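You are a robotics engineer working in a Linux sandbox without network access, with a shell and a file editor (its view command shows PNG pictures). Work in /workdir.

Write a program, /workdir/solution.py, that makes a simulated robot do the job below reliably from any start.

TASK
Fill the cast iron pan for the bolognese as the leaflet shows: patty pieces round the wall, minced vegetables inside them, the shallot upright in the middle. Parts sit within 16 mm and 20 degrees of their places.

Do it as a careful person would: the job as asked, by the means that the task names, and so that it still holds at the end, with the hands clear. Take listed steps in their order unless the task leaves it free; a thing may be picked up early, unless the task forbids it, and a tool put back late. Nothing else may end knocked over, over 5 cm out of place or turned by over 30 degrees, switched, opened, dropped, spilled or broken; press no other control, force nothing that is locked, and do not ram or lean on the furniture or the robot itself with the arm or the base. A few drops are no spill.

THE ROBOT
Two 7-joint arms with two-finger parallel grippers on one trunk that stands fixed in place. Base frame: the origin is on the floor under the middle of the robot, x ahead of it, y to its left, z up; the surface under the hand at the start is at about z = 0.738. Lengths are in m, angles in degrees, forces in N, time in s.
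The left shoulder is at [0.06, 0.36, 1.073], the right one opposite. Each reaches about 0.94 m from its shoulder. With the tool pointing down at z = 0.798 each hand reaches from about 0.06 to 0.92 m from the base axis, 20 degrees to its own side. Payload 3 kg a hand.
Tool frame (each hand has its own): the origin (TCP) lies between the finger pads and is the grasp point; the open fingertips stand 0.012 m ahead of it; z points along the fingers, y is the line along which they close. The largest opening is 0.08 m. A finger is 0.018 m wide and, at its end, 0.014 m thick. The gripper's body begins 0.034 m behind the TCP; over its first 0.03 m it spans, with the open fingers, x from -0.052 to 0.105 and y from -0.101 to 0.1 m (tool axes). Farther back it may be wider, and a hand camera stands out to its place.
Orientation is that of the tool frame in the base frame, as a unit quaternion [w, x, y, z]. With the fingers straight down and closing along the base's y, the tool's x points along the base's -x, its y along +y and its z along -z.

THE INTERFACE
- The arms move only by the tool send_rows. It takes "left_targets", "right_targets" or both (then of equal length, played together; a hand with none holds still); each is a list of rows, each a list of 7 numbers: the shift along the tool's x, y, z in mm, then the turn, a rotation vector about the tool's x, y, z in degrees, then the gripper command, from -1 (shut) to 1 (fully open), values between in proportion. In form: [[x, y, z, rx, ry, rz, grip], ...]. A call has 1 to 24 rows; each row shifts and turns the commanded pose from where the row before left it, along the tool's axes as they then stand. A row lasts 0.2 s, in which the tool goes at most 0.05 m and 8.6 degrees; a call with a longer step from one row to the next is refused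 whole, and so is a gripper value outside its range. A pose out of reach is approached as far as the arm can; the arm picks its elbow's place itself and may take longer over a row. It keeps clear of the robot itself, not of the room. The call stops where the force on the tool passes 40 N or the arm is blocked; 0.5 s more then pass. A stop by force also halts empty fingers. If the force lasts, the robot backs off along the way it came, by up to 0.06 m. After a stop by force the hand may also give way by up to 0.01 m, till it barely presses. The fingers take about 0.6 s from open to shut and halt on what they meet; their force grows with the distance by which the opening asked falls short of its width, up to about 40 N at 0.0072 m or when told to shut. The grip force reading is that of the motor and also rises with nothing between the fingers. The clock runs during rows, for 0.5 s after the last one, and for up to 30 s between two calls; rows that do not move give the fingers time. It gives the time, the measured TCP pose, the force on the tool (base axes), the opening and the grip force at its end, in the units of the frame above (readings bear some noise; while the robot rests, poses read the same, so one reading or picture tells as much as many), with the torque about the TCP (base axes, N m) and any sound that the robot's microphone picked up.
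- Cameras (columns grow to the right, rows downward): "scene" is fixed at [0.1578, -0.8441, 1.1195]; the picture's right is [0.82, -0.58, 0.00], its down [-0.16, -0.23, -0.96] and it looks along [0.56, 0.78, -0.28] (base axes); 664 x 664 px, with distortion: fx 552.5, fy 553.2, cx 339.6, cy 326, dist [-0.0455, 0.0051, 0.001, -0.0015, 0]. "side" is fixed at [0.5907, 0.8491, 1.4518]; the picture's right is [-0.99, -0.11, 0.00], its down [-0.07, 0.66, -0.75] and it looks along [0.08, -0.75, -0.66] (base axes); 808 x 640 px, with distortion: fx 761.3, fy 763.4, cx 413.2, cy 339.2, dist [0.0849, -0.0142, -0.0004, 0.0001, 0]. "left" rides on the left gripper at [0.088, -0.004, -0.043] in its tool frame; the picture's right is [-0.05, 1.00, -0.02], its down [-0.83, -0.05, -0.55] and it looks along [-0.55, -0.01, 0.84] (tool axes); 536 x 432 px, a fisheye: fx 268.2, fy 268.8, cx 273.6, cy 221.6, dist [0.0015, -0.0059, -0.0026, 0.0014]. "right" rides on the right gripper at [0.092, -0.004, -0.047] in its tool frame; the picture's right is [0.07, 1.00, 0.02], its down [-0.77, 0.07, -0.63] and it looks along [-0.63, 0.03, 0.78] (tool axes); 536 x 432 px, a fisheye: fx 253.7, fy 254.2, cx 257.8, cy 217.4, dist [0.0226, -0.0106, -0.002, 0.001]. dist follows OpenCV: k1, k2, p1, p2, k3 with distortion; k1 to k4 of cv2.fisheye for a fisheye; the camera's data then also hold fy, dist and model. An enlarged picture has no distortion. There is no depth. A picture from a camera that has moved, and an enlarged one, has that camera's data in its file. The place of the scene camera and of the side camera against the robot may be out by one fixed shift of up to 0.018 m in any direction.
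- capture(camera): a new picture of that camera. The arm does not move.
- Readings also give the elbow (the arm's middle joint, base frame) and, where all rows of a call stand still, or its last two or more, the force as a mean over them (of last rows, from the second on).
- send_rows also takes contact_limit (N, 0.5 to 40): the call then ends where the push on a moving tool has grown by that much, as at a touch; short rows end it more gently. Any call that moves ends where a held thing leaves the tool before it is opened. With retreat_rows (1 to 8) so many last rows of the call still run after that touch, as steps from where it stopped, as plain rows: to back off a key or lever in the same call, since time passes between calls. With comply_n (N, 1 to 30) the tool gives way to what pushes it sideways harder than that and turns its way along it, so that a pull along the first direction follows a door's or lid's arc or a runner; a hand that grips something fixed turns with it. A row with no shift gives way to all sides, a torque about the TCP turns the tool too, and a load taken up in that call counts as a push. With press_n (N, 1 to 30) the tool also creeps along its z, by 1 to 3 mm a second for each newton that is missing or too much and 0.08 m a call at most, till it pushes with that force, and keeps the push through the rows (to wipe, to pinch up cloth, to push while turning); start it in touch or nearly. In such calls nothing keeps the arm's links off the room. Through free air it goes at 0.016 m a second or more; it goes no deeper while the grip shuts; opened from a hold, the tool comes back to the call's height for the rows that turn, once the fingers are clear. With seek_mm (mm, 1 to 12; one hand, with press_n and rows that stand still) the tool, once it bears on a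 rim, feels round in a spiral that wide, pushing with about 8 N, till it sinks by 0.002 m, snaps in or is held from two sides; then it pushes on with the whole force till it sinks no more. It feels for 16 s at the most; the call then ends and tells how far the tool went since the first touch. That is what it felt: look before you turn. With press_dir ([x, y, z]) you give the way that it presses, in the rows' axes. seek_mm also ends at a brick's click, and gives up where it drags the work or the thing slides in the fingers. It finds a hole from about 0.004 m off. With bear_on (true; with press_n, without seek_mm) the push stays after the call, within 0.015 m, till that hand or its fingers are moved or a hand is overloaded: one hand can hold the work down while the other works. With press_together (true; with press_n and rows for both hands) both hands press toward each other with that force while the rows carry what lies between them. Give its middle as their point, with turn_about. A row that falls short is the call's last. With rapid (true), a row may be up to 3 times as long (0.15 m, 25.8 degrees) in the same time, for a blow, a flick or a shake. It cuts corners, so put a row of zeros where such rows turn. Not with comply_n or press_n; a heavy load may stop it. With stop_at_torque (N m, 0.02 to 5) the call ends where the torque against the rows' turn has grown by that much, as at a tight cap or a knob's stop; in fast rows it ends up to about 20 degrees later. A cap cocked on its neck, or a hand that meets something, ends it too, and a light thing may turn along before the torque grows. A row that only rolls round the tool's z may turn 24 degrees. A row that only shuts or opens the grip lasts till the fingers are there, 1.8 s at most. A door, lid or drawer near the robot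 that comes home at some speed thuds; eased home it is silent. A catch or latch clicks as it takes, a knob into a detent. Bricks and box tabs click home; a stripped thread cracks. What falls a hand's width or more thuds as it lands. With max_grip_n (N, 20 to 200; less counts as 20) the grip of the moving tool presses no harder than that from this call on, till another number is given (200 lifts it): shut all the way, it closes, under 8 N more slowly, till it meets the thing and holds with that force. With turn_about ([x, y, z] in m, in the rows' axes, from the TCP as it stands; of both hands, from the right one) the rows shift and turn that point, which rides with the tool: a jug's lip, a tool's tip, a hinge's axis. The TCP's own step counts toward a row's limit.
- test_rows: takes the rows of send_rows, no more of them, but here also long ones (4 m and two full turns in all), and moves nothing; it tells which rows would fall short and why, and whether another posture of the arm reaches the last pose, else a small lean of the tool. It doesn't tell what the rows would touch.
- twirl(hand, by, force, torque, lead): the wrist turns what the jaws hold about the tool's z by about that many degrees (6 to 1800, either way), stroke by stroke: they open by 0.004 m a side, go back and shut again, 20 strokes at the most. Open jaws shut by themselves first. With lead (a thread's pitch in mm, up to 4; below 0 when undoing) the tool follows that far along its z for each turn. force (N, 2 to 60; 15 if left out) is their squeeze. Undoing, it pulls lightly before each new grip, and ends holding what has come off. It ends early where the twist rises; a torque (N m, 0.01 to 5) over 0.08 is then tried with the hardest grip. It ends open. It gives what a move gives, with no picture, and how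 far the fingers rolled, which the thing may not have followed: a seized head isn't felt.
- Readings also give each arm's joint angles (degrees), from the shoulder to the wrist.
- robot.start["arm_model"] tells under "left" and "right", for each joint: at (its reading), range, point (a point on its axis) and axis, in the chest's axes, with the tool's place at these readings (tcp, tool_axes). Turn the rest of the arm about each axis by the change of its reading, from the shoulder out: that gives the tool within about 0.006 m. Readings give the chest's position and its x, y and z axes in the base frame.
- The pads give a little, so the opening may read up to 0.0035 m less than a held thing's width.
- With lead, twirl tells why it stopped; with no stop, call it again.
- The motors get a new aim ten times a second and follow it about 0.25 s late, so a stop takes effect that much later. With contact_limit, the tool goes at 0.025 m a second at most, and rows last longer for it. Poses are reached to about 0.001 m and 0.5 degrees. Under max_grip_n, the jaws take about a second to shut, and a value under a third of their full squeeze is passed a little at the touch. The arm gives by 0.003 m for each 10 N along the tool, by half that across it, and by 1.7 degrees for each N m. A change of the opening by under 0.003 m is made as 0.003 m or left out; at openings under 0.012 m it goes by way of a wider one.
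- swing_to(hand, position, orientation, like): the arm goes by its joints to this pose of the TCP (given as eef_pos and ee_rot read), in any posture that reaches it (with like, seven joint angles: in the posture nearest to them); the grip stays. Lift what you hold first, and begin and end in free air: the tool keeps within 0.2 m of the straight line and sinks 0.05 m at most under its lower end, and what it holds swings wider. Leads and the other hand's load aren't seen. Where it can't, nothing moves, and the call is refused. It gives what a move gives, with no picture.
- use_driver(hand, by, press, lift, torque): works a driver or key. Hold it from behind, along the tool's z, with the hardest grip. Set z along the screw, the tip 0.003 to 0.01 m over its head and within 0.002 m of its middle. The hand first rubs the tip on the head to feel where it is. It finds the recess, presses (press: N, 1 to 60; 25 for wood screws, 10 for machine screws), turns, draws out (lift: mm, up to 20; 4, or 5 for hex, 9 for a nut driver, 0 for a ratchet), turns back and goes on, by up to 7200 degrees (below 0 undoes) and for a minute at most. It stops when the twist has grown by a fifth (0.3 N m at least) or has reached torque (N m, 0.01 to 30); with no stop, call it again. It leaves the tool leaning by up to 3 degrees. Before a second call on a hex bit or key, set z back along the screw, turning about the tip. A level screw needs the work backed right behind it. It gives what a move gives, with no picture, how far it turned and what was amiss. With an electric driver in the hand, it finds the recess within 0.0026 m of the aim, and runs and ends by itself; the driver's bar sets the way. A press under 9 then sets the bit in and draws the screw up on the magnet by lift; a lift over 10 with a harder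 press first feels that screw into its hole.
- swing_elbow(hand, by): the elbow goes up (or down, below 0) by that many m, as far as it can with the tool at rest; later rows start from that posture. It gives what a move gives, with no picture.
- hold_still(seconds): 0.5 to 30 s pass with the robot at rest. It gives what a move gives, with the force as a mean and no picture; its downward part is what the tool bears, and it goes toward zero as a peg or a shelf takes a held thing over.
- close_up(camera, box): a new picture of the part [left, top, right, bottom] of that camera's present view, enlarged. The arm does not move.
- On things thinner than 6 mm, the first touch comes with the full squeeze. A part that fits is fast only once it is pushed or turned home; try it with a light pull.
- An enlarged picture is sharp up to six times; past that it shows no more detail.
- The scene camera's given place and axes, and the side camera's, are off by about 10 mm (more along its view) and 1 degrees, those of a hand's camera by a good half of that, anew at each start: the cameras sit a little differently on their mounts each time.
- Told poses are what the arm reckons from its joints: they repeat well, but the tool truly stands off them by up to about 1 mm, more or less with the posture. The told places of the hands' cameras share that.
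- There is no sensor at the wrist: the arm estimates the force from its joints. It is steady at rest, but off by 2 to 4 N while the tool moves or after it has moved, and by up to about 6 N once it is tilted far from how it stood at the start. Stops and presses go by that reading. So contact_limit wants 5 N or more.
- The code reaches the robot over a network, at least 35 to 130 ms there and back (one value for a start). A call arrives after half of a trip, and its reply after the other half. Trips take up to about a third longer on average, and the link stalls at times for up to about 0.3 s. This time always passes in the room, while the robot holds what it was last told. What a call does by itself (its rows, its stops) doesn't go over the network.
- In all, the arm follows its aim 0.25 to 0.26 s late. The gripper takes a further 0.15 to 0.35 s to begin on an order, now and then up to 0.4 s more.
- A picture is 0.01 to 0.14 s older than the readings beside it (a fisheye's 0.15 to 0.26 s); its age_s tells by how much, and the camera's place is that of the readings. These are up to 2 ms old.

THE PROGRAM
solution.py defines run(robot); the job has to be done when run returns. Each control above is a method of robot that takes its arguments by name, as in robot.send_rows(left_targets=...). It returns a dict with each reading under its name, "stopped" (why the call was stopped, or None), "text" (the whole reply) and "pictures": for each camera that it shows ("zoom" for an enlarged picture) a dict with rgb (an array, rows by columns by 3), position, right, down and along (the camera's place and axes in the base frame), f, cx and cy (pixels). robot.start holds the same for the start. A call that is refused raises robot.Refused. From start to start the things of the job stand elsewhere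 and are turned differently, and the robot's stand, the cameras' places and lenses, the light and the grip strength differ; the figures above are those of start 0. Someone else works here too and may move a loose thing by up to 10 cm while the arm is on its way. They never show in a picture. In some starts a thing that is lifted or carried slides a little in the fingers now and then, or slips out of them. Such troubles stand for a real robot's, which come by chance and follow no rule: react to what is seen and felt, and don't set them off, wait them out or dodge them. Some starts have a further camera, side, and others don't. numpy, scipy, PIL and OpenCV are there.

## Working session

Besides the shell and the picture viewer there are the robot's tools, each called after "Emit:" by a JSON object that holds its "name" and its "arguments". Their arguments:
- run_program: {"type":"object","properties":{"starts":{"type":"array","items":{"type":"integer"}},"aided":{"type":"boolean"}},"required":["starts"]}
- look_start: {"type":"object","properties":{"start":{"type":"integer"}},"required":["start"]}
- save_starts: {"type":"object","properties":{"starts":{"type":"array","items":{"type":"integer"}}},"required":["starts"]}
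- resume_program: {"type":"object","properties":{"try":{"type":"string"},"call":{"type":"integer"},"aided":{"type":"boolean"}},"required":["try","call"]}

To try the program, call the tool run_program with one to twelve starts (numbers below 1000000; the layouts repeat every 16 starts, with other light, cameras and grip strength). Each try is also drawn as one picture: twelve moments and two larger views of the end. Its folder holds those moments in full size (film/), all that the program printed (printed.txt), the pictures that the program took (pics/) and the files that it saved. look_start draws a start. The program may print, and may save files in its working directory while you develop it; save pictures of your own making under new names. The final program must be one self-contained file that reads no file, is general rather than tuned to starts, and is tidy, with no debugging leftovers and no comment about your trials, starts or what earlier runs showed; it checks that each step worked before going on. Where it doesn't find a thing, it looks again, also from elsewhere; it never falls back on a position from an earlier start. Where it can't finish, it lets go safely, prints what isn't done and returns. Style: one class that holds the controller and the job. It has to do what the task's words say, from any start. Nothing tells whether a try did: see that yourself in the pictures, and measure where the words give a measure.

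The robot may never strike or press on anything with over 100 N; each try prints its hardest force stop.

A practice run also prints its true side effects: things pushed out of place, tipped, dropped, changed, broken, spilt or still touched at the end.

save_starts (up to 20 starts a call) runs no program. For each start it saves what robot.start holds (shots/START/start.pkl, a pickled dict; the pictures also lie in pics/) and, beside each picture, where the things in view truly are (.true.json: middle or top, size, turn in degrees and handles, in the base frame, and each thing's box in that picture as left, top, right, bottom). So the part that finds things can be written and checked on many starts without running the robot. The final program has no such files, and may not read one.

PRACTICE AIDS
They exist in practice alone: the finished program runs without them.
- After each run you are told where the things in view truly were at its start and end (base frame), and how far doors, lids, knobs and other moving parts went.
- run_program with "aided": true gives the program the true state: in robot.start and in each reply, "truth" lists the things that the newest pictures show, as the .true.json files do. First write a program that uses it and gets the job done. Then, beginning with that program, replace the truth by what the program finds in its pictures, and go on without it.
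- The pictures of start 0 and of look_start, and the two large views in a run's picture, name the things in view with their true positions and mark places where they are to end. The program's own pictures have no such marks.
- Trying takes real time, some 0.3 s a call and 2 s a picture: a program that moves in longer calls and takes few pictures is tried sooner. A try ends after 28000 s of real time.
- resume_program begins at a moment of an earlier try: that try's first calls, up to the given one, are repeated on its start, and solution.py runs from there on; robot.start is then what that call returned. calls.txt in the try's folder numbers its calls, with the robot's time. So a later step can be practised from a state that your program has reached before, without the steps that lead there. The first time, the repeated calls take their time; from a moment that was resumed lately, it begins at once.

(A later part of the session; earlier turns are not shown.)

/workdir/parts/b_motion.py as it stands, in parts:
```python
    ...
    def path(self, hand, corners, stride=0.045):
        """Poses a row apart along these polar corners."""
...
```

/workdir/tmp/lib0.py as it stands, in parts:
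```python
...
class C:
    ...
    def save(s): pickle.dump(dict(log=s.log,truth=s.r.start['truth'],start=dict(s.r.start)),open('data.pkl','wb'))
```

Emit:
{"name": "run_program", "arguments": {"starts": [9008,9009,9010,9012,9013,9014,9015,9017,9019,9020,9021,9023]}}

```text
start 9008: the program ran to its end; ended at 1145 s after 730 calls; force stops 0; side effects: none; picture: runs/043_start9008/film.png
truly, at the start (base frame, m): cast iron pan middle [0.706, 0.001, 0.768], turned -88.0 degrees; patty piece middle [0.675, -0.286, 0.76], turned 136.0 degrees; patty piece middle [0.632, 0.412, 0.755], turned -105.0 degrees; patty piece middle [0.55, -0.252, 0.76], turned -131.0 degrees; patty piece middle [0.641, 0.331, 0.76], turned 45.0 degrees; patty piece middle [0.822, -0.355, 0.76], turned 150.0 degrees; patty piece middle [0.624, 0.263, 0.76], turned -9.0 degrees; patty piece middle [0.783, -0.475, 0.75], turned -161.0 degrees; patty piece middle [0.739, 0.45, 0.76], turned 69.0 degrees; patty piece middle [0.681, -0.412, 0.76], turned -92.0 degrees; patty piece middle [0.731, 0.291, 0.76], turned -134.0 degrees; minced carrot portion middle [0.684, -0.233, 0.759], turned -32.0 degrees; minced celery portion middle [0.915, 0.314, 0.759], turned -111.0 degrees; minced onion portion middle [0.607, -0.419, 0.759], turned -66.0 degrees; minced carrot portion middle [0.923, 0.416, 0.754], turned 1.0 degrees; minced celery portion middle [0.838, 0.167, 0.753], turned 89.0 degrees
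truly, at the end (base frame, m): cast iron pan middle [0.706, 0.001, 0.768], turned -88.0 degrees; patty piece middle [0.609, -0.034, 0.755], turned 116.0 degrees; patty piece middle [0.641, 0.082, 0.755], turned -154.0 degrees; patty piece middle [0.645, -0.092, 0.755], turned -91.0 degrees; patty piece middle [0.766, 0.084, 0.755], turned -6.0 degrees; patty piece middle [0.708, -0.103, 0.755], turned 140.0 degrees; patty piece middle [0.608, 0.03, 0.755], turned -49.0 degrees; patty piece middle [0.804, -0.033, 0.755], turned -111.0 degrees; patty piece middle [0.811, 0.033, 0.755], turned 19.0 degrees; patty piece middle [0.77, -0.089, 0.755], turned -72.0 degrees; patty piece middle [0.707, 0.105, 0.755], turned -145.0 degrees; minced carrot portion middle [0.707, -0.048, 0.754], turned -25.0 degrees; minced celery portion middle [0.666, 0.022, 0.754], turned -1.0 degrees; minced onion portion middle [0.749, 0.018, 0.754], turned -155.0 degrees; minced carrot portion middle [0.707, 0.045, 0.754], turned 20.0 degrees; minced celery portion middle [0.749, -0.024, 0.754], turned 9.0 degrees
Trying again: the carrot slipped from the fingers
The pan is filled.

start 9009: the program ran to its end; ended at 1222 s after 795 calls; force stops 0; side effects: none; picture: runs/043_start9009/film.png
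truly, at the start (base frame, m): cast iron pan middle [0.658, -0.195, 0.777], turned -94.0 degrees; patty piece middle [0.525, -0.611, 0.768], turned 64.0 degrees; patty piece middle [0.565, 0.025, 0.768], turned -136.0 degrees; patty piece middle [0.64, -0.556, 0.768], turned 100.0 degrees; patty piece middle [0.527, 0.108, 0.768], turned -143.0 degrees; patty piece middle [0.672, -0.647, 0.768], turned 25.0 degrees; patty piece middle [0.648, 0.088, 0.768], turned -171.0 degrees; patty piece middle [0.777, -0.621, 0.768], turned 51.0 degrees; patty piece middle [0.642, 0.161, 0.768], turned -108.0 degrees; patty piece middle [0.639, -0.445, 0.768], turned -126.0 degrees; patty piece middle [0.628, 0.238, 0.768], turned 72.0 degrees; minced carrot portion middle [0.821, -0.488, 0.767], turned -32.0 degrees; minced celery portion middle [0.727, 0.066, 0.767], turned 15.0 degrees; minced onion portion middle [0.808, -0.546, 0.767], turned -22.0 degrees; minced carrot portion middle [0.745, -0.543, 0.767], turned 46.0 degrees; minced celery portion middle [0.861, 0.127, 0.757], turned -175.0 degrees
truly, at the end (base frame, m): cast iron pan middle [0.658, -0.195, 0.777], turned -94.0 degrees; patty piece middle [0.723, -0.114, 0.763], turned -7.0 degrees; patty piece middle [0.556, -0.154, 0.763], turned -155.0 degrees; patty piece middle [0.713, -0.281, 0.763], turned 121.0 degrees; patty piece middle [0.661, -0.089, 0.763], turned -171.0 degrees; patty piece middle [0.754, -0.236, 0.763], turned 64.0 degrees; patty piece middle [0.589, -0.274, 0.763], turned 128.0 degrees; patty piece middle [0.648, -0.299, 0.763], turned 71.0 degrees; patty piece middle [0.599, -0.104, 0.763], turned -138.0 degrees; patty piece middle [0.757, -0.17, 0.763], turned -148.0 degrees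; patty piece middle [0.552, -0.22, 0.763], turned 32.0 degrees; minced carrot portion middle [0.66, -0.147, 0.762], turned -1.0 degrees; minced celery portion middle [0.695, -0.22, 0.762], turned -35.0 degrees; minced onion portion middle [0.698, -0.173, 0.762], turned 8.0 degrees; minced carrot portion middle [0.654, -0.241, 0.762], turned 66.0 degrees; minced celery portion middle [0.615, -0.168, 0.762], turned -175.0 degrees
Trying again: the onion slipped from the fingers
Trying again: no piece can be brought to an open place
The pan is filled.

start 9010: the program ran to its end; ended at 1092 s after 739 calls; force stops 0; side effects: none; picture: runs/043_start9010/film.png
truly, at the start (base frame, m): cast iron pan middle [0.642, -0.071, 0.762], turned -97.0 degrees; patty piece middle [0.563, -0.398, 0.753], turned 102.0 degrees; patty piece middle [0.555, 0.332, 0.753], turned 130.0 degrees; patty piece middle [0.657, -0.368, 0.753], turned -13.0 degrees; patty piece middle [0.495, 0.253, 0.753], turned -152.0 degrees; patty piece middle [0.495, -0.397, 0.753], turned 127.0 degrees; patty piece middle [0.49, 0.305, 0.753], turned 52.0 degrees; patty piece middle [0.712, -0.516, 0.753], turned 31.0 degrees; patty piece middle [0.629, 0.147, 0.753], turned -44.0 degrees; patty piece middle [0.715, -0.471, 0.753], turned 92.0 degrees; patty piece middle [0.544, 0.231, 0.753], turned 117.0 degrees; minced carrot portion middle [0.719, -0.405, 0.752], turned -18.0 degrees; minced celery portion middle [0.565, -0.492, 0.752], turned 58.0 degrees; minced onion portion middle [0.761, 0.342, 0.752], turned 65.0 degrees; minced carrot portion middle [0.612, -0.431, 0.752], turned -17.0 degrees; minced celery portion middle [0.699, 0.352, 0.752], turned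 -9.0 degrees
truly, at the end (base frame, m): cast iron pan middle [0.642, -0.071, 0.762], turned -97.0 degrees; patty piece middle [0.739, -0.053, 0.749], turned -96.0 degrees; patty piece middle [0.712, 0.003, 0.749], turned 70.0 degrees; patty piece middle [0.689, -0.159, 0.749], turned 18.0 degrees; patty piece middle [0.653, 0.032, 0.749], turned 178.0 degrees; patty piece middle [0.569, -0.147, 0.749], turned 157.0 degrees; patty piece middle [0.59, 0.019, 0.749], turned 43.0 degrees; patty piece middle [0.733, -0.115, 0.749], turned 70.0 degrees; patty piece middle [0.547, -0.025, 0.749], turned -124.0 degrees; patty piece middle [0.628, -0.173, 0.749], turned 112.0 degrees; patty piece middle [0.539, -0.092, 0.749], turned 117.0 degrees; minced carrot portion middle [0.647, -0.027, 0.748], turned 12.0 degrees; minced celery portion middle [0.678, -0.1, 0.748], turned 88.0 degrees; minced onion portion middle [0.683, -0.053, 0.748], turned 35.0 degrees; minced carrot portion middle [0.637, -0.119, 0.748], turned 12.0 degrees; minced celery portion middle [0.603, -0.045, 0.748], turned -39.0 degrees
The pan is filled.

start 9012: the program ran to its end; ended at 1074 s after 722 calls; force stops 0; side effects: none; picture: runs/043_start9012/film.png
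truly, at the start (base frame, m): cast iron pan middle [0.684, 0.041, 0.773], turned -81.0 degrees; patty piece middle [0.561, -0.186, 0.767], turned 86.0 degrees; patty piece middle [0.606, 0.418, 0.767], turned 78.0 degrees; patty piece middle [0.608, -0.412, 0.767], turned 63.0 degrees; patty piece middle [0.588, 0.373, 0.767], turned -98.0 degrees; patty piece middle [0.887, -0.255, 0.756], turned -60.0 degrees; patty piece middle [0.639, 0.264, 0.767], turned 22.0 degrees; patty piece middle [0.66, -0.408, 0.767], turned -82.0 degrees; patty piece middle [0.673, 0.379, 0.767], turned -81.0 degrees; patty piece middle [0.787, -0.308, 0.767], turned 176.0 degrees; patty piece middle [0.661, 0.456, 0.767], turned 3.0 degrees; minced carrot portion middle [0.76, -0.375, 0.766], turned -129.0 degrees; minced celery portion middle [0.788, -0.243, 0.766], turned 105.0 degrees; minced onion portion middle [0.8, 0.286, 0.766], turned 96.0 degrees; minced carrot portion middle [0.839, 0.523, 0.766], turned -97.0 degrees; minced celery portion middle [0.781, -0.173, 0.766], turned 41.0 degrees
truly, at the end (base frame, m): cast iron pan middle [0.684, 0.041, 0.773], turned -81.0 degrees; patty piece middle [0.589, 0.058, 0.761], turned 105.0 degrees; patty piece middle [0.617, 0.108, 0.761], turned 55.0 degrees; patty piece middle [0.749, -0.029, 0.761], turned 143.0 degrees; patty piece middle [0.729, 0.125, 0.761], turned 113.0 degrees; patty piece middle [0.639, -0.044, 0.761], turned 169.0 degrees; patty piece middle [0.669, 0.134, 0.761], turned 12.0 degrees; patty piece middle [0.596, 0.0, 0.761], turned -42.0 degrees; patty piece middle [0.767, 0.08, 0.761], turned -112.0 degrees; patty piece middle [0.694, -0.054, 0.761], turned -163.0 degrees; patty piece middle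 [0.776, 0.022, 0.761], turned -108.0 degrees; minced carrot portion middle [0.689, -0.001, 0.76], turned -99.0 degrees; minced celery portion middle [0.722, 0.024, 0.76], turned 126.0 degrees; minced onion portion middle [0.647, 0.013, 0.76], turned 63.0 degrees; minced carrot portion middle [0.676, 0.081, 0.76], turned -127.0 degrees; minced celery portion middle [0.643, 0.057, 0.76], turned 60.0 degrees
Trying again: the patty is no longer where it was seen
The pan is filled.

start 9013: the program ran to its end; ended at 1076 s after 718 calls; force stops 0; side effects: none; picture: runs/043_start9013/film.png
truly, at the start (base frame, m): cast iron pan middle [0.669, -0.013, 0.766], turned -83.0 degrees; patty piece middle [0.847, -0.302, 0.759], turned -84.0 degrees; patty piece middle [0.535, 0.372, 0.759], turned -62.0 degrees; patty piece middle [0.704, -0.409, 0.759], turned 122.0 degrees; patty piece middle [0.514, 0.278, 0.759], turned -54.0 degrees; patty piece middle [0.656, -0.374, 0.759], turned 44.0 degrees; patty piece middle [0.554, 0.208, 0.759], turned -61.0 degrees; patty piece middle [0.615, -0.41, 0.759], turned -37.0 degrees; patty piece middle [0.647, 0.386, 0.759], turned 20.0 degrees; patty piece middle [0.891, -0.368, 0.759], turned 172.0 degrees; patty piece middle [0.639, 0.204, 0.759], turned -118.0 degrees; minced carrot portion middle [0.743, 0.427, 0.758], turned 3.0 degrees; minced celery portion middle [0.703, -0.332, 0.758], turned 83.0 degrees; minced onion portion middle [0.727, -0.225, 0.758], turned -59.0 degrees; minced carrot portion middle [0.8, 0.415, 0.758], turned 105.0 degrees; minced celery portion middle [0.789, 0.235, 0.758], turned 174.0 degrees
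truly, at the end (base frame, m): cast iron pan middle [0.669, -0.013, 0.766], turned -83.0 degrees; patty piece middle [0.765, -0.03, 0.754], turned -63.0 degrees; patty piece middle [0.573, 0.005, 0.754], turned -102.0 degrees; patty piece middle [0.583, -0.053, 0.754], turned 161.0 degrees; patty piece middle [0.656, 0.082, 0.754], turned -85.0 degrees; patty piece middle [0.622, -0.096, 0.754], turned 63.0 degrees; patty piece middle [0.603, 0.054, 0.754], turned -81.0 degrees; patty piece middle [0.74, -0.084, 0.754], turned 74.0 degrees; patty piece middle [0.714, 0.072, 0.754], turned -40.0 degrees; patty piece middle [0.681, -0.109, 0.754], turned 131.0 degrees; patty piece middle [0.757, 0.028, 0.754], turned -168.0 degrees; minced carrot portion middle [0.663, 0.03, 0.753], turned -26.0 degrees; minced celery portion middle [0.71, -0.03, 0.753], turned 113.0 degrees; minced onion portion middle [0.705, 0.012, 0.753], turned -88.0 degrees; minced carrot portion middle [0.675, -0.056, 0.753], turned 75.0 degrees; minced celery portion middle [0.628, 0.003, 0.753], turned 145.0 degrees
The pan is filled.

start 9014: the program ran to its end; ended at 1234 s after 804 calls; force stops 0; side effects: none; picture: runs/043_start9014/film.png
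truly, at the start (base frame, m): cast iron pan middle [0.687, -0.111, 0.772], turned -77.0 degrees; patty piece middle [0.599, -0.327, 0.763], turned 64.0 degrees; patty piece middle [0.698, 0.135, 0.763], turned 95.0 degrees; patty piece middle [0.65, -0.365, 0.763], turned -151.0 degrees; patty piece middle [0.654, 0.278, 0.763], turned 42.0 degrees; patty piece middle [0.638, -0.424, 0.763], turned 40.0 degrees; patty piece middle [0.597, 0.179, 0.763], turned 131.0 degrees; patty piece middle [0.79, -0.557, 0.763], turned 83.0 degrees; patty piece middle [0.739, 0.306, 0.763], turned 163.0 degrees; patty piece middle [0.696, -0.424, 0.763], turned -84.0 degrees; patty piece middle [0.765, 0.163, 0.763], turned 80.0 degrees; minced carrot portion middle [0.813, -0.469, 0.762], turned -166.0 degrees; minced celery portion middle [0.672, -0.543, 0.762], turned -46.0 degrees; minced onion portion middle [0.628, -0.545, 0.762], turned 56.0 degrees; minced carrot portion middle [0.924, 0.185, 0.752], turned -17.0 degrees; minced celery portion middle [0.816, 0.325, 0.762], turned 54.0 degrees
truly, at the end (base frame, m): cast iron pan middle [0.687, -0.111, 0.772], turned -77.0 degrees; patty piece middle [0.765, -0.18, 0.759], turned 174.0 degrees; patty piece middle [0.777, -0.058, 0.759], turned -156.0 degrees; patty piece middle [0.645, -0.207, 0.759], turned -136.0 degrees; patty piece middle [0.666, -0.008, 0.759], turned 22.0 degrees; patty piece middle [0.71, -0.212, 0.759], turned 101.0 degrees; patty piece middle [0.585, -0.102, 0.759], turned 104.0 degrees; patty piece middle [0.598, -0.164, 0.759], turned 33.0 degrees; patty piece middle [0.73, -0.013, 0.759], turned 143.0 degrees; patty piece middle [0.794, -0.12, 0.759], turned -55.0 degrees; patty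 piece middle [0.607, -0.039, 0.759], turned 61.0 degrees; minced carrot portion middle [0.697, -0.157, 0.758], turned -137.0 degrees; minced celery portion middle [0.731, -0.125, 0.758], turned -16.0 degrees; minced onion portion middle [0.653, -0.143, 0.758], turned 95.0 degrees; minced carrot portion middle [0.678, -0.065, 0.758], turned -27.0 degrees; minced celery portion middle [0.642, -0.097, 0.758], turned 14.0 degrees
Trying again: the right hand did not get there: stopped in row 5 (right hand): the held thing left the tool; the commanded pose is now the measured one
The pan is filled.

start 9015: the program ran to its end; ended at 1119 s after 744 calls; force stops 1, the hardest at 53 N; side effects: none; picture: runs/043_start9015/film.png
truly, at the start (base frame, m): cast iron pan middle [0.632, -0.036, 0.772], turned -92.0 degrees; patty piece middle [0.442, -0.429, 0.765], turned 124.0 degrees; patty piece middle [0.547, 0.417, 0.765], turned -58.0 degrees; patty piece middle [0.701, -0.404, 0.765], turned -176.0 degrees; patty piece middle [0.636, 0.398, 0.765], turned -89.0 degrees; patty piece middle [0.552, -0.289, 0.765], turned 161.0 degrees; patty piece middle [0.625, 0.355, 0.765], turned 6.0 degrees; patty piece middle [0.666, -0.326, 0.765], turned 76.0 degrees; patty piece middle [0.605, 0.206, 0.765], turned -134.0 degrees; patty piece middle [0.539, -0.227, 0.765], turned -17.0 degrees; patty piece middle [0.523, 0.306, 0.765], turned -65.0 degrees; minced carrot portion middle [0.789, -0.328, 0.764], turned 99.0 degrees; minced celery portion middle [0.578, -0.363, 0.764], turned 177.0 degrees; minced onion portion middle [0.569, -0.448, 0.764], turned 5.0 degrees; minced carrot portion middle [0.735, 0.436, 0.755], turned -17.0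 degrees; minced celery portion middle [0.826, 0.363, 0.764], turned -141.0 degrees
truly, at the end (base frame, m): cast iron pan middle [0.563, 0.002, 0.772], turned -92.0 degrees; patty piece middle [0.509, -0.07, 0.761], turned 164.0 degrees; patty piece middle [0.652, 0.026, 0.761], turned -167.0 degrees; patty piece middle [0.616, -0.075, 0.761], turned -145.0 degrees; patty piece middle [0.619, 0.073, 0.761], turned -99.0 degrees; patty piece middle [0.65, -0.03, 0.761], turned -99.0 degrees; patty piece middle [0.513, 0.076, 0.761], turned -24.0 degrees; patty piece middle [0.476, -0.025, 0.761], turned 117.0 degrees; patty piece middle [0.477, 0.033, 0.761], turned -175.0 degrees; patty piece middle [0.561, -0.093, 0.761], turned 15.0 degrees; patty piece middle [0.567, 0.092, 0.761], turned -105.0 degrees; minced carrot portion middle [0.561, -0.04, 0.76], turned 168.0 degrees; minced celery portion middle [0.599, -0.02, 0.76], turned -113.0 degrees; minced onion portion middle [0.528, -0.018, 0.76], turned 55.0 degrees; minced carrot portion middle [0.565, 0.043, 0.76], turned -87.0 degrees; minced celery portion middle [0.529, 0.023, 0.76], turned 89.0 degrees
Trying again: the right hand did not get there: stopped in row 9 (right hand): the force on the tool passed its limit at 53 N (the readings are from after the stop); the commanded pose is now the measured one
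The pan is filled.

start 9017: the program ran to its end; ended at 1199 s after 773 calls; force stops 0; side effects: none; picture: runs/043_start9017/film.png
truly, at the start (base frame, m): cast iron pan middle [0.724, -0.046, 0.771], turned -81.0 degrees; patty piece middle [0.67, -0.263, 0.764], turned -126.0 degrees; patty piece middle [0.669, 0.296, 0.764], turned 53.0 degrees; patty piece middle [0.848, -0.383, 0.764], turned 163.0 degrees; patty piece middle [0.551, 0.259, 0.764], turned 93.0 degrees; patty piece middle [0.662, -0.471, 0.764], turned 155.0 degrees; patty piece middle [0.662, 0.155, 0.764], turned 111.0 degrees; patty piece middle [0.778, -0.281, 0.764], turned 142.0 degrees; patty piece middle [0.559, 0.141, 0.764], turned 114.0 degrees; patty piece middle [0.673, -0.376, 0.764], turned -35.0 degrees; patty piece middle [0.635, 0.395, 0.764], turned 159.0 degrees; minced carrot portion middle [0.759, -0.483, 0.763], turned 93.0 degrees; minced celery portion middle [0.919, -0.257, 0.763], turned -79.0 degrees; minced onion portion middle [0.854, -0.455, 0.763], turned 8.0 degrees; minced carrot portion middle [0.751, 0.455, 0.753], turned -5.0 degrees; minced celery portion middle [0.794, 0.175, 0.763], turned 142.0 degrees
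truly, at the end (base frame, m): cast iron pan middle [0.724, -0.046, 0.771], turned -81.0 degrees; patty piece middle [0.677, -0.137, 0.759], turned -115.0 degrees; patty piece middle [0.769, 0.042, 0.759], turned 33.0 degrees; patty piece middle [0.82, -0.064, 0.759], turned -167.0 degrees; patty piece middle [0.809, -0.002, 0.759], turned 74.0 degrees; patty piece middle [0.633, -0.094, 0.759], turned -165.0 degrees; patty piece middle [0.625, -0.031, 0.759], turned 21.0 degrees; patty piece middle [0.737, -0.145, 0.759], turned 136.0 degrees; patty piece middle [0.707, 0.052, 0.759], turned 104.0 degrees; patty piece middle [0.794, -0.119, 0.759], turned -15.0 degrees; patty piece middle [0.651, 0.024, 0.759], turned 119.0 degrees; minced carrot portion middle [0.727, -0.093, 0.758], turned 124.0 degrees; minced celery portion middle [0.764, -0.065, 0.758], turned -78.0 degrees; minced onion portion middle [0.688, -0.076, 0.758], turned -62.0 degrees; minced carrot portion middle [0.716, -0.002, 0.758], turned -35.0 degrees; minced celery portion middle [0.68, -0.031, 0.758], turned 103.0 degrees
Trying again: the patty is no longer where it was seen
The pan is filled.

start 9019: the program ran to its end; ended at 1097 s after 720 calls; force stops 0; side effects: none; picture: runs/043_start9019/film.png
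truly, at the start (base frame, m): cast iron pan middle [0.704, -0.046, 0.763], turned -71.0 degrees; patty piece middle [0.766, -0.484, 0.755], turned 138.0 degrees; patty piece middle [0.561, 0.408, 0.755], turned 169.0 degrees; patty piece middle [0.613, -0.373, 0.755], turned 142.0 degrees; patty piece middle [0.56, 0.296, 0.755], turned 169.0 degrees; patty piece middle [0.655, -0.447, 0.755], turned 144.0 degrees; patty piece middle [0.6, 0.174, 0.755], turned 6.0 degrees; patty piece middle [0.838, -0.46, 0.755], turned 154.0 degrees; patty piece middle [0.529, 0.178, 0.755], turned -136.0 degrees; patty piece middle [0.708, -0.301, 0.755], turned -164.0 degrees; patty piece middle [0.68, 0.394, 0.755], turned -14.0 degrees; minced carrot portion middle [0.871, -0.348, 0.754], turned -58.0 degrees; minced celery portion middle [0.854, -0.277, 0.754], turned 164.0 degrees; minced onion portion middle [0.758, 0.385, 0.754], turned -108.0 degrees; minced carrot portion middle [0.711, 0.163, 0.754], turned 179.0 degrees; minced celery portion middle [0.889, -0.436, 0.754], turned -117.0 degrees
truly, at the end (base frame, m): cast iron pan middle [0.704, -0.046, 0.763], turned -71.0 degrees; patty piece middle [0.801, -0.045, 0.751], turned -163.0 degrees; patty piece middle [0.622, 0.008, 0.751], turned 129.0 degrees; patty piece middle [0.785, -0.104, 0.751], turned -117.0 degrees; patty piece middle [0.599, -0.049, 0.751], turned 139.0 degrees; patty piece middle [0.622, -0.107, 0.751], turned -176.0 degrees; patty piece middle [0.67, 0.046, 0.751], turned -4.0 degrees; patty piece middle [0.736, -0.141, 0.751], turned 114.0 degrees; patty piece middle [0.785, 0.016, 0.751], turned -146.0 degrees; patty piece middle [0.673, -0.143, 0.751], turned -154.0 degrees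; patty piece middle [0.732, 0.049, 0.751], turned -34.0 degrees; minced carrot portion middle [0.718, -0.089, 0.75], turned -136.0 degrees; minced celery portion middle [0.658, -0.036, 0.75], turned 84.0 degrees; minced onion portion middle [0.732, -0.013, 0.75], turned -137.0 degrees; minced carrot portion middle [0.687, -0.003, 0.75], turned 180.0 degrees; minced celery portion middle [0.747, -0.055, 0.75], turned -117.0 degrees
The pan is filled.

start 9020: the program ran to its end; ended at 1140 s after 755 calls; force stops 0; side effects: none; picture: runs/043_start9020/film.png
truly, at the start (base frame, m): cast iron pan middle [0.691, -0.165, 0.777], turned -86.0 degrees; patty piece middle [0.553, -0.395, 0.763], turned 98.0 degrees; patty piece middle [0.615, 0.248, 0.768], turned 82.0 degrees; patty piece middle [0.577, -0.517, 0.768], turned -65.0 degrees; patty piece middle [0.636, 0.056, 0.768], turned -42.0 degrees; patty piece middle [0.713, -0.544, 0.768], turned 122.0 degrees; patty piece middle [0.553, 0.08, 0.768], turned -108.0 degrees; patty piece middle [0.733, -0.381, 0.768], turned 83.0 degrees; patty piece middle [0.677, 0.208, 0.768], turned -29.0 degrees; patty piece middle [0.864, -0.452, 0.768], turned -165.0 degrees; patty piece middle [0.571, 0.156, 0.768], turned 40.0 degrees; minced carrot portion middle [0.843, 0.172, 0.766], turned 178.0 degrees; minced celery portion middle [0.782, 0.064, 0.766], turned 167.0 degrees; minced onion portion middle [0.768, -0.539, 0.766], turned 0.0 degrees; minced carrot portion middle [0.818, -0.474, 0.766], turned 17.0 degrees; minced celery portion middle [0.761, -0.605, 0.766], turned 176.0 degrees
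truly, at the end (base frame, m): cast iron pan middle [0.691, -0.165, 0.777], turned -86.0 degrees; patty piece middle [0.635, -0.252, 0.764], turned 56.0 degrees; patty piece middle [0.595, -0.203, 0.764], turned 72.0 degrees; patty piece middle [0.747, -0.075, 0.764], turned -96.0 degrees; patty piece middle [0.788, -0.127, 0.764], turned -102.0 degrees; patty piece middle [0.757, -0.243, 0.764], turned -178.0 degrees; patty piece middle [0.683, -0.059, 0.764], turned -118.0 degrees; patty piece middle [0.793, -0.189, 0.764], turned 105.0 degrees; patty piece middle [0.624, -0.085, 0.764], turned -59.0 degrees; patty piece middle [0.696, -0.268, 0.764], turned 125.0 degrees; patty piece middle [0.589, -0.136, 0.764], turned -10.0 degrees; minced carrot portion middle [0.688, -0.117, 0.763], turned -113.0 degrees; minced celery portion middle [0.648, -0.143, 0.763], turned 107.0 degrees; minced onion portion middle [0.652, -0.19, 0.763], turned 33.0 degrees; minced carrot portion middle [0.693, -0.21, 0.763], turned 35.0 degrees; minced celery portion middle [0.732, -0.186, 0.763], turned -144.0 degrees
The pan is filled.

start 9021: the program ran to its end; ended at 1086 s after 698 calls; force stops 0; side effects: none; picture: runs/043_start9021/film.png
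truly, at the start (base frame, m): cast iron pan middle [0.662, -0.061, 0.76], turned -85.0 degrees; patty piece middle [0.652, -0.302, 0.753], turned -151.0 degrees; patty piece middle [0.621, 0.336, 0.753], turned 163.0 degrees; patty piece middle [0.62, -0.431, 0.753], turned 54.0 degrees; patty piece middle [0.553, 0.188, 0.753], turned -27.0 degrees; patty piece middle [0.577, -0.496, 0.753], turned 106.0 degrees; patty piece middle [0.676, 0.177, 0.753], turned 113.0 degrees; patty piece middle [0.793, -0.314, 0.753], turned 53.0 degrees; patty piece middle [0.65, 0.225, 0.753], turned -68.0 degrees; patty piece middle [0.652, -0.481, 0.753], turned 18.0 degrees; patty piece middle [0.479, 0.224, 0.743], turned 12.0 degrees; minced carrot portion middle [0.576, -0.339, 0.752], turned 100.0 degrees; minced celery portion middle [0.78, -0.427, 0.752], turned -153.0 degrees; minced onion portion middle [0.842, -0.402, 0.752], turned 93.0 degrees; minced carrot portion middle [0.762, 0.17, 0.752], turned 112.0 degrees; minced celery portion middle [0.816, 0.262, 0.742], turned -154.0 degrees
truly, at the end (base frame, m): cast iron pan middle [0.662, -0.061, 0.76], turned -85.0 degrees; patty piece middle [0.669, -0.154, 0.748], turned -141.0 degrees; patty piece middle [0.653, 0.034, 0.748], turned 114.0 degrees; patty piece middle [0.723, -0.131, 0.748], turned 174.0 degrees; patty piece middle [0.571, -0.04, 0.748], turned -26.0 degrees; patty piece middle [0.574, -0.098, 0.748], turned 136.0 degrees; patty piece middle [0.75, -0.024, 0.748], turned 62.0 degrees; patty piece middle [0.754, -0.082, 0.748], turned 73.0 degrees; patty piece middle [0.6, 0.01, 0.748], turned -90.0 degrees; patty piece middle [0.613, -0.142, 0.748], turned 48.0 degrees; patty piece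 middle [0.711, 0.02, 0.748], turned -98.0 degrees; minced carrot portion middle [0.665, -0.102, 0.747], turned 119.0 degrees; minced celery portion middle [0.7, -0.079, 0.747], turned -122.0 degrees; minced onion portion middle [0.626, -0.085, 0.747], turned 173.0 degrees; minced carrot portion middle [0.657, -0.017, 0.747], turned 93.0 degrees; minced celery portion middle [0.624, -0.043, 0.747], turned -172.0 degrees
The pan is filled.

start 9023: the program ran to its end; ended at 1043 s after 696 calls; force stops 0; side effects: none; picture: runs/043_start9023/film.png
truly, at the start (base frame, m): cast iron pan middle [0.697, 0.0, 0.758], turned -92.0 degrees; patty piece middle [0.8, -0.322, 0.751], turned 132.0 degrees; patty piece middle [0.632, 0.376, 0.751], turned 16.0 degrees; patty piece middle [0.889, -0.359, 0.751], turned -69.0 degrees; patty piece middle [0.69, 0.311, 0.751], turned -149.0 degrees; patty piece middle [0.633, -0.421, 0.751], turned 60.0 degrees; patty piece middle [0.547, 0.207, 0.746], turned 122.0 degrees; patty piece middle [0.822, -0.205, 0.751], turned 10.0 degrees; patty piece middle [0.59, 0.313, 0.751], turned 53.0 degrees; patty piece middle [0.668, -0.381, 0.751], turned 52.0 degrees; patty piece middle [0.608, 0.238, 0.751], turned -170.0 degrees; minced carrot portion middle [0.786, 0.347, 0.751], turned -170.0 degrees; minced celery portion middle [0.732, -0.301, 0.751], turned -10.0 degrees; minced onion portion middle [0.88, -0.268, 0.751], turned 42.0 degrees; minced carrot portion middle [0.736, 0.486, 0.74], turned -155.0 degrees; minced celery portion middle [0.807, 0.388, 0.751], turned -69.0 degrees
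truly, at the end (base frame, m): cast iron pan middle [0.697, 0.0, 0.758], turned -92.0 degrees; patty piece middle [0.605, -0.027, 0.746], turned 162.0 degrees; patty piece middle [0.787, 0.025, 0.746], turned -83.0 degrees; patty piece middle [0.787, -0.034, 0.746], turned -61.0 degrees; patty piece middle [0.756, 0.074, 0.746], turned -168.0 degrees; patty piece middle [0.75, -0.081, 0.746], turned 121.0 degrees; patty piece middle [0.61, 0.032, 0.746], turned 19.0 degrees; patty piece middle [0.692, -0.096, 0.746], turned 19.0 degrees; patty piece middle [0.7, 0.093, 0.746], turned -37.0 degrees; patty piece middle [0.638, -0.075, 0.746], turned 82.0 degrees; patty piece middle [0.644, 0.081, 0.746], turned 158.0 degrees; minced carrot portion middle [0.695, -0.044, 0.745], turned 160.0 degrees; minced celery portion middle [0.732, -0.024, 0.745], turned 11.0 degrees; minced onion portion middle [0.657, -0.022, 0.745], turned -28.0 degrees; minced carrot portion middle [0.699, 0.04, 0.745], turned 156.0 degrees; minced celery portion middle [0.66, 0.024, 0.745], turned -40.0 degrees
The pan is filled.
```

```bash
cd /workdir/tmp; cat mont.py; cat > t_end.py <<'E'
import sys,glob,os
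import numpy as np, cv2
from PIL import Image
from mont import mont
ims=[]
for d in sorted(glob.glob(f'../runs/{sys.argv[1]}_start*')):
    z=sorted(glob.glob(d+'/pics/*_zoom.png'))[-1]
    im=np.array(Image.open(z).convert('RGB'))
    im=cv2.resize(im,(400,400),interpolation=cv2.INTER_AREA)
    cv2.putText(im,os.path.basename(d)[4:]+' '+os.path.basename(z),(3,14),0,0.45,(255,0,0),1)
    ims.append(im)
while len(ims)%4: ims.append(0*ims[0])
Image.fromarray(np.vstack([np.hstack(ims[i:i+4]) for i in range(0,len(ims),4)])).save('a.png')
E
python3 t_end.py 043; ls ../runs/043_start9015; ls ../runs/043_start9015/pics | head -40; grep -n -i "stop" ../runs/043_start9015/calls.txt | head -20; head -40 ../runs/043_start9015/calls.txt | cut -c1-220
```

```text
import cv2, numpy as np, sys
def mont(files, cols, w, out):
    ims=[]
    for f in files:
        im=cv2.imread(f) if isinstance(f,str) else f
        h=int(im.shape[0]*w/im.shape[1]); ims.append(cv2.resize(im,(w,h),interpolation=cv2.INTER_AREA if w<im.shape[1] else cv2.INTER_CUBIC))
    H=max(i.shape[0] for i in ims)
    rows=(len(ims)+cols-1)//cols
    M=np.zeros((rows*H,cols*w,3),np.uint8)
    for k,i in enumerate(ims):
        M[(k//cols)*H:(k//cols)*H+i.shape[0],(k%cols)*w:(k%cols+1)*w]=i
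    cv2.imwrite(out,M)
if __name__=='__main__':
    mont(sys.argv[4:],int(sys.argv[2]),int(sys.argv[3]),sys.argv[1])
calls.txt
film
film.png
pics
printed.txt
solution.py
000_left.json
000_left.png
000_right.json
000_right.png
000_scene.json
000_scene.png
000_side.json
000_side.png
005_right.json
005_right.png
010_left.json
010_left.png
014_left.json
014_left.png
017_left.json
017_left.png
021_left.json
021_left.png
025_left.json
025_left.png
030_right.json
030_right.png
034_right.json
034_right.png
037_right.json
037_right.png
041_right.json
041_right.png
045_right.json
045_right.png
049_right.json
049_right.png
054_right.json
054_right.png
057_right.json
057_right.png
067_right.json
067_right.png
071_right.json
071_right.png
1 2.0 s send_rows
2 3.8 s send_rows
3 5.3 s hold_still
4 5.3 s capture
5 9.1 s send_rows
6 11.4 s send_rows
7 13.0 s hold_still
8 13.0 s capture
9 16.2 s send_rows
10 17.7 s hold_still
11 17.8 s capture
12 19.8 s send_rows
13 21.3 s hold_still
14 21.4 s capture
15 24.8 s send_rows
16 26.3 s hold_still
17 26.4 s capture
18 29.5 s send_rows
19 31.1 s hold_still
20 31.1 s capture
21 34.2 s send_rows
22 36.4 s send_rows
23 37.9 s hold_still
24 38.0 s capture
25 41.2 s send_rows
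26 42.7 s hold_still
27 42.8 s capture
28 44.7 s send_rows
29 46.3 s hold_still
30 46.3 s capture
31 49.7 s send_rows
32 51.3 s hold_still
33 51.3 s capture
34 54.5 s send_rows
35 56.0 s hold_still
36 56.1 s capture
37 61.6 s send_rows
38 63.1 s hold_still
39 63.2 s capture
40 65.9 s send_rows
```

View /workdir/tmp/a.png

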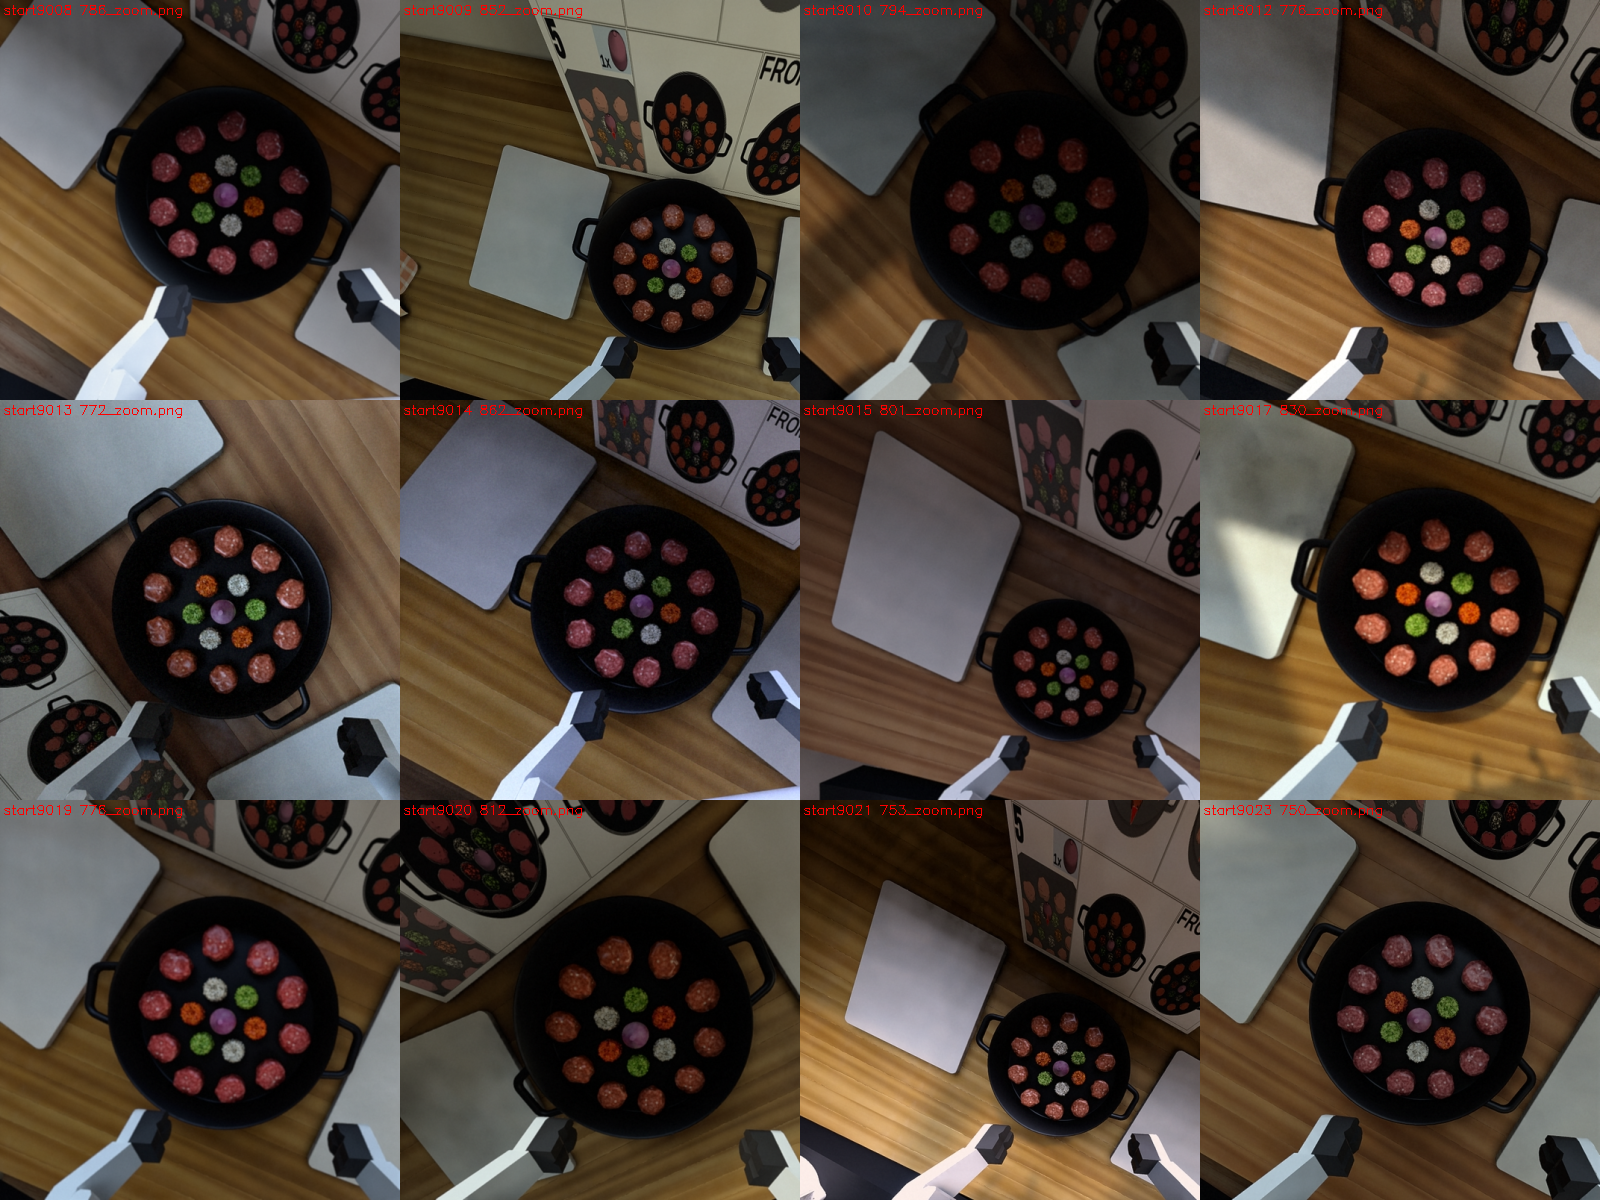

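View /workdir/runs/043_start9015/film.png

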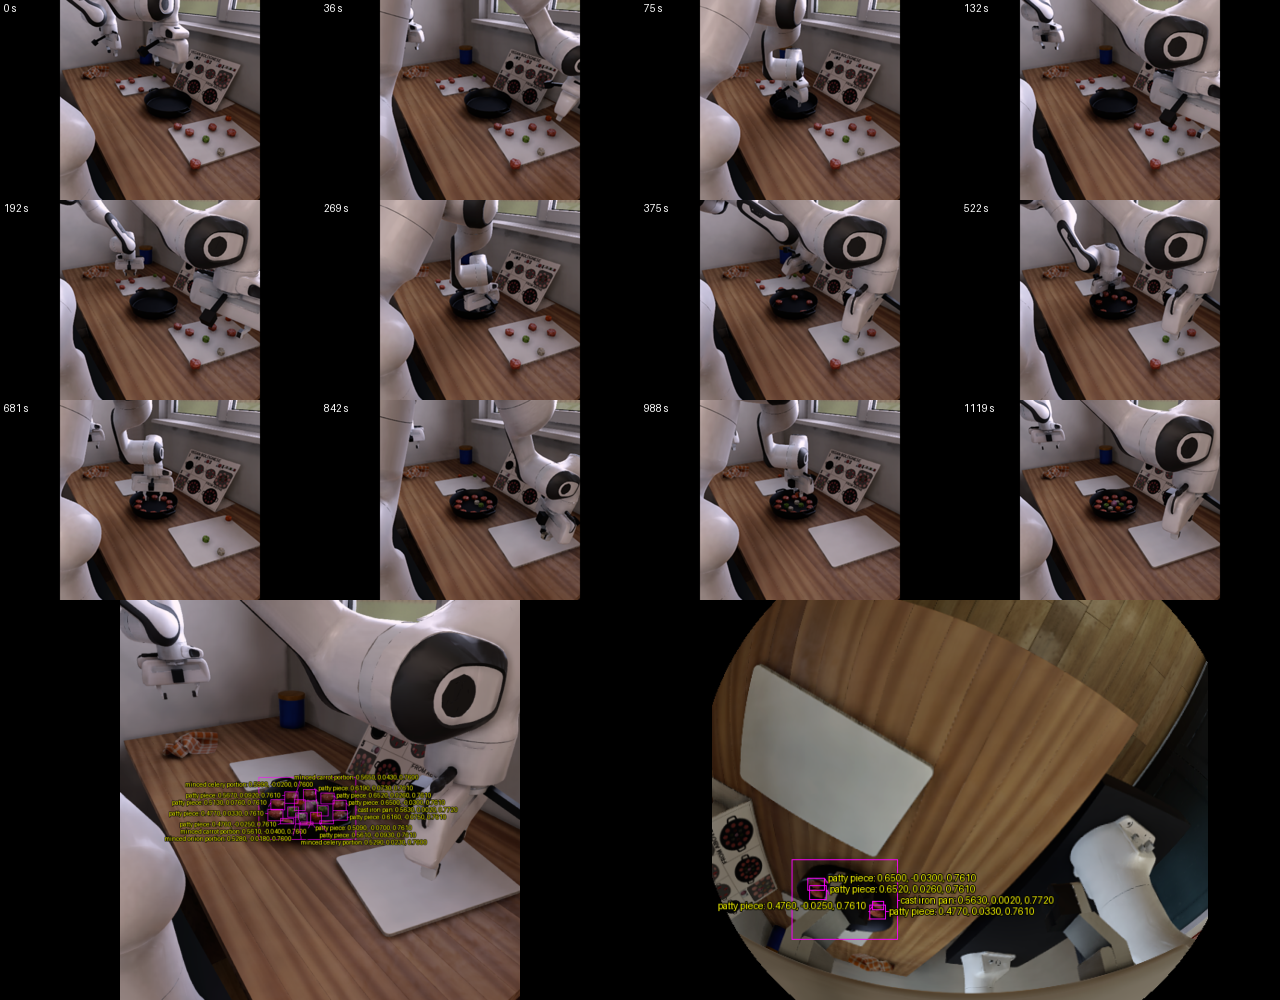

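```bash
cd /workdir/tmp; sed -n 36,75p ../runs/043_start9015/calls.txt | tr '\n' ';'; echo; ls ../runs/043_start9015/film; ls ../runs/043_start9015/pics/*.png | sed -n 14,30p | xargs -n1 basename | tr '\n' ' '; P=../runs/043_start9015; python3 mont.py a.png 3 520 $P/pics/049_right.png $P/pics/054_right.png $P/pics/057_right.png $(ls $P/film/* | sed -n 2,4p)
```

```text
36 56.1 s capture;37 61.6 s send_rows;38 63.1 s hold_still;39 63.2 s capture;40 65.9 s send_rows;41 68.2 s send_rows;42 69.8 s hold_still;43 69.8 s capture;44 71.1 s send_rows;45 72.7 s hold_still;46 72.7 s capture;47 75.2 s send_rows;48 80.6 s send_rows;49 82.2 s send_rows;50 83.7 s send_rows;51 86.0 s send_rows;52 87.6 s hold_still;53 87.6 s capture;54 89.7 s send_rows;55 91.2 s hold_still;56 91.2 s capture;57 92.6 s send_rows;58 94.2 s hold_still;59 94.2 s capture;60 97.3 s send_rows;61 98.8 s hold_still;62 98.9 s close_up;63 100.4 s send_rows;64 101.9 s hold_still;65 102.0 s close_up;66 105.1 s send_rows;67 106.7 s hold_still;68 106.7 s close_up;69 108.1 s send_rows;70 109.6 s hold_still;71 109.7 s close_up;72 114.2 s send_rows;73 115.7 s hold_still;74 115.8 s close_up;75 117.2 s send_rows;
00_0s.png
01_36s.png
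02_75s.png
03_132s.png
04_192s.png
05_269s.png
06_375s.png
07_522s.png
08_681s.png
09_842s.png
10_988s.png
11_1119s.png
041_right.png 045_right.png 049_right.png 054_right.png 057_right.png 067_right.png 071_right.png 074_right.png 078_zoom.png 081_zoom.png 085_zoom.png 088_zoom.png 092_zoom.png 095_zoom.png 099_zoom.png 102_zoom.png 107_zoom.png 
```

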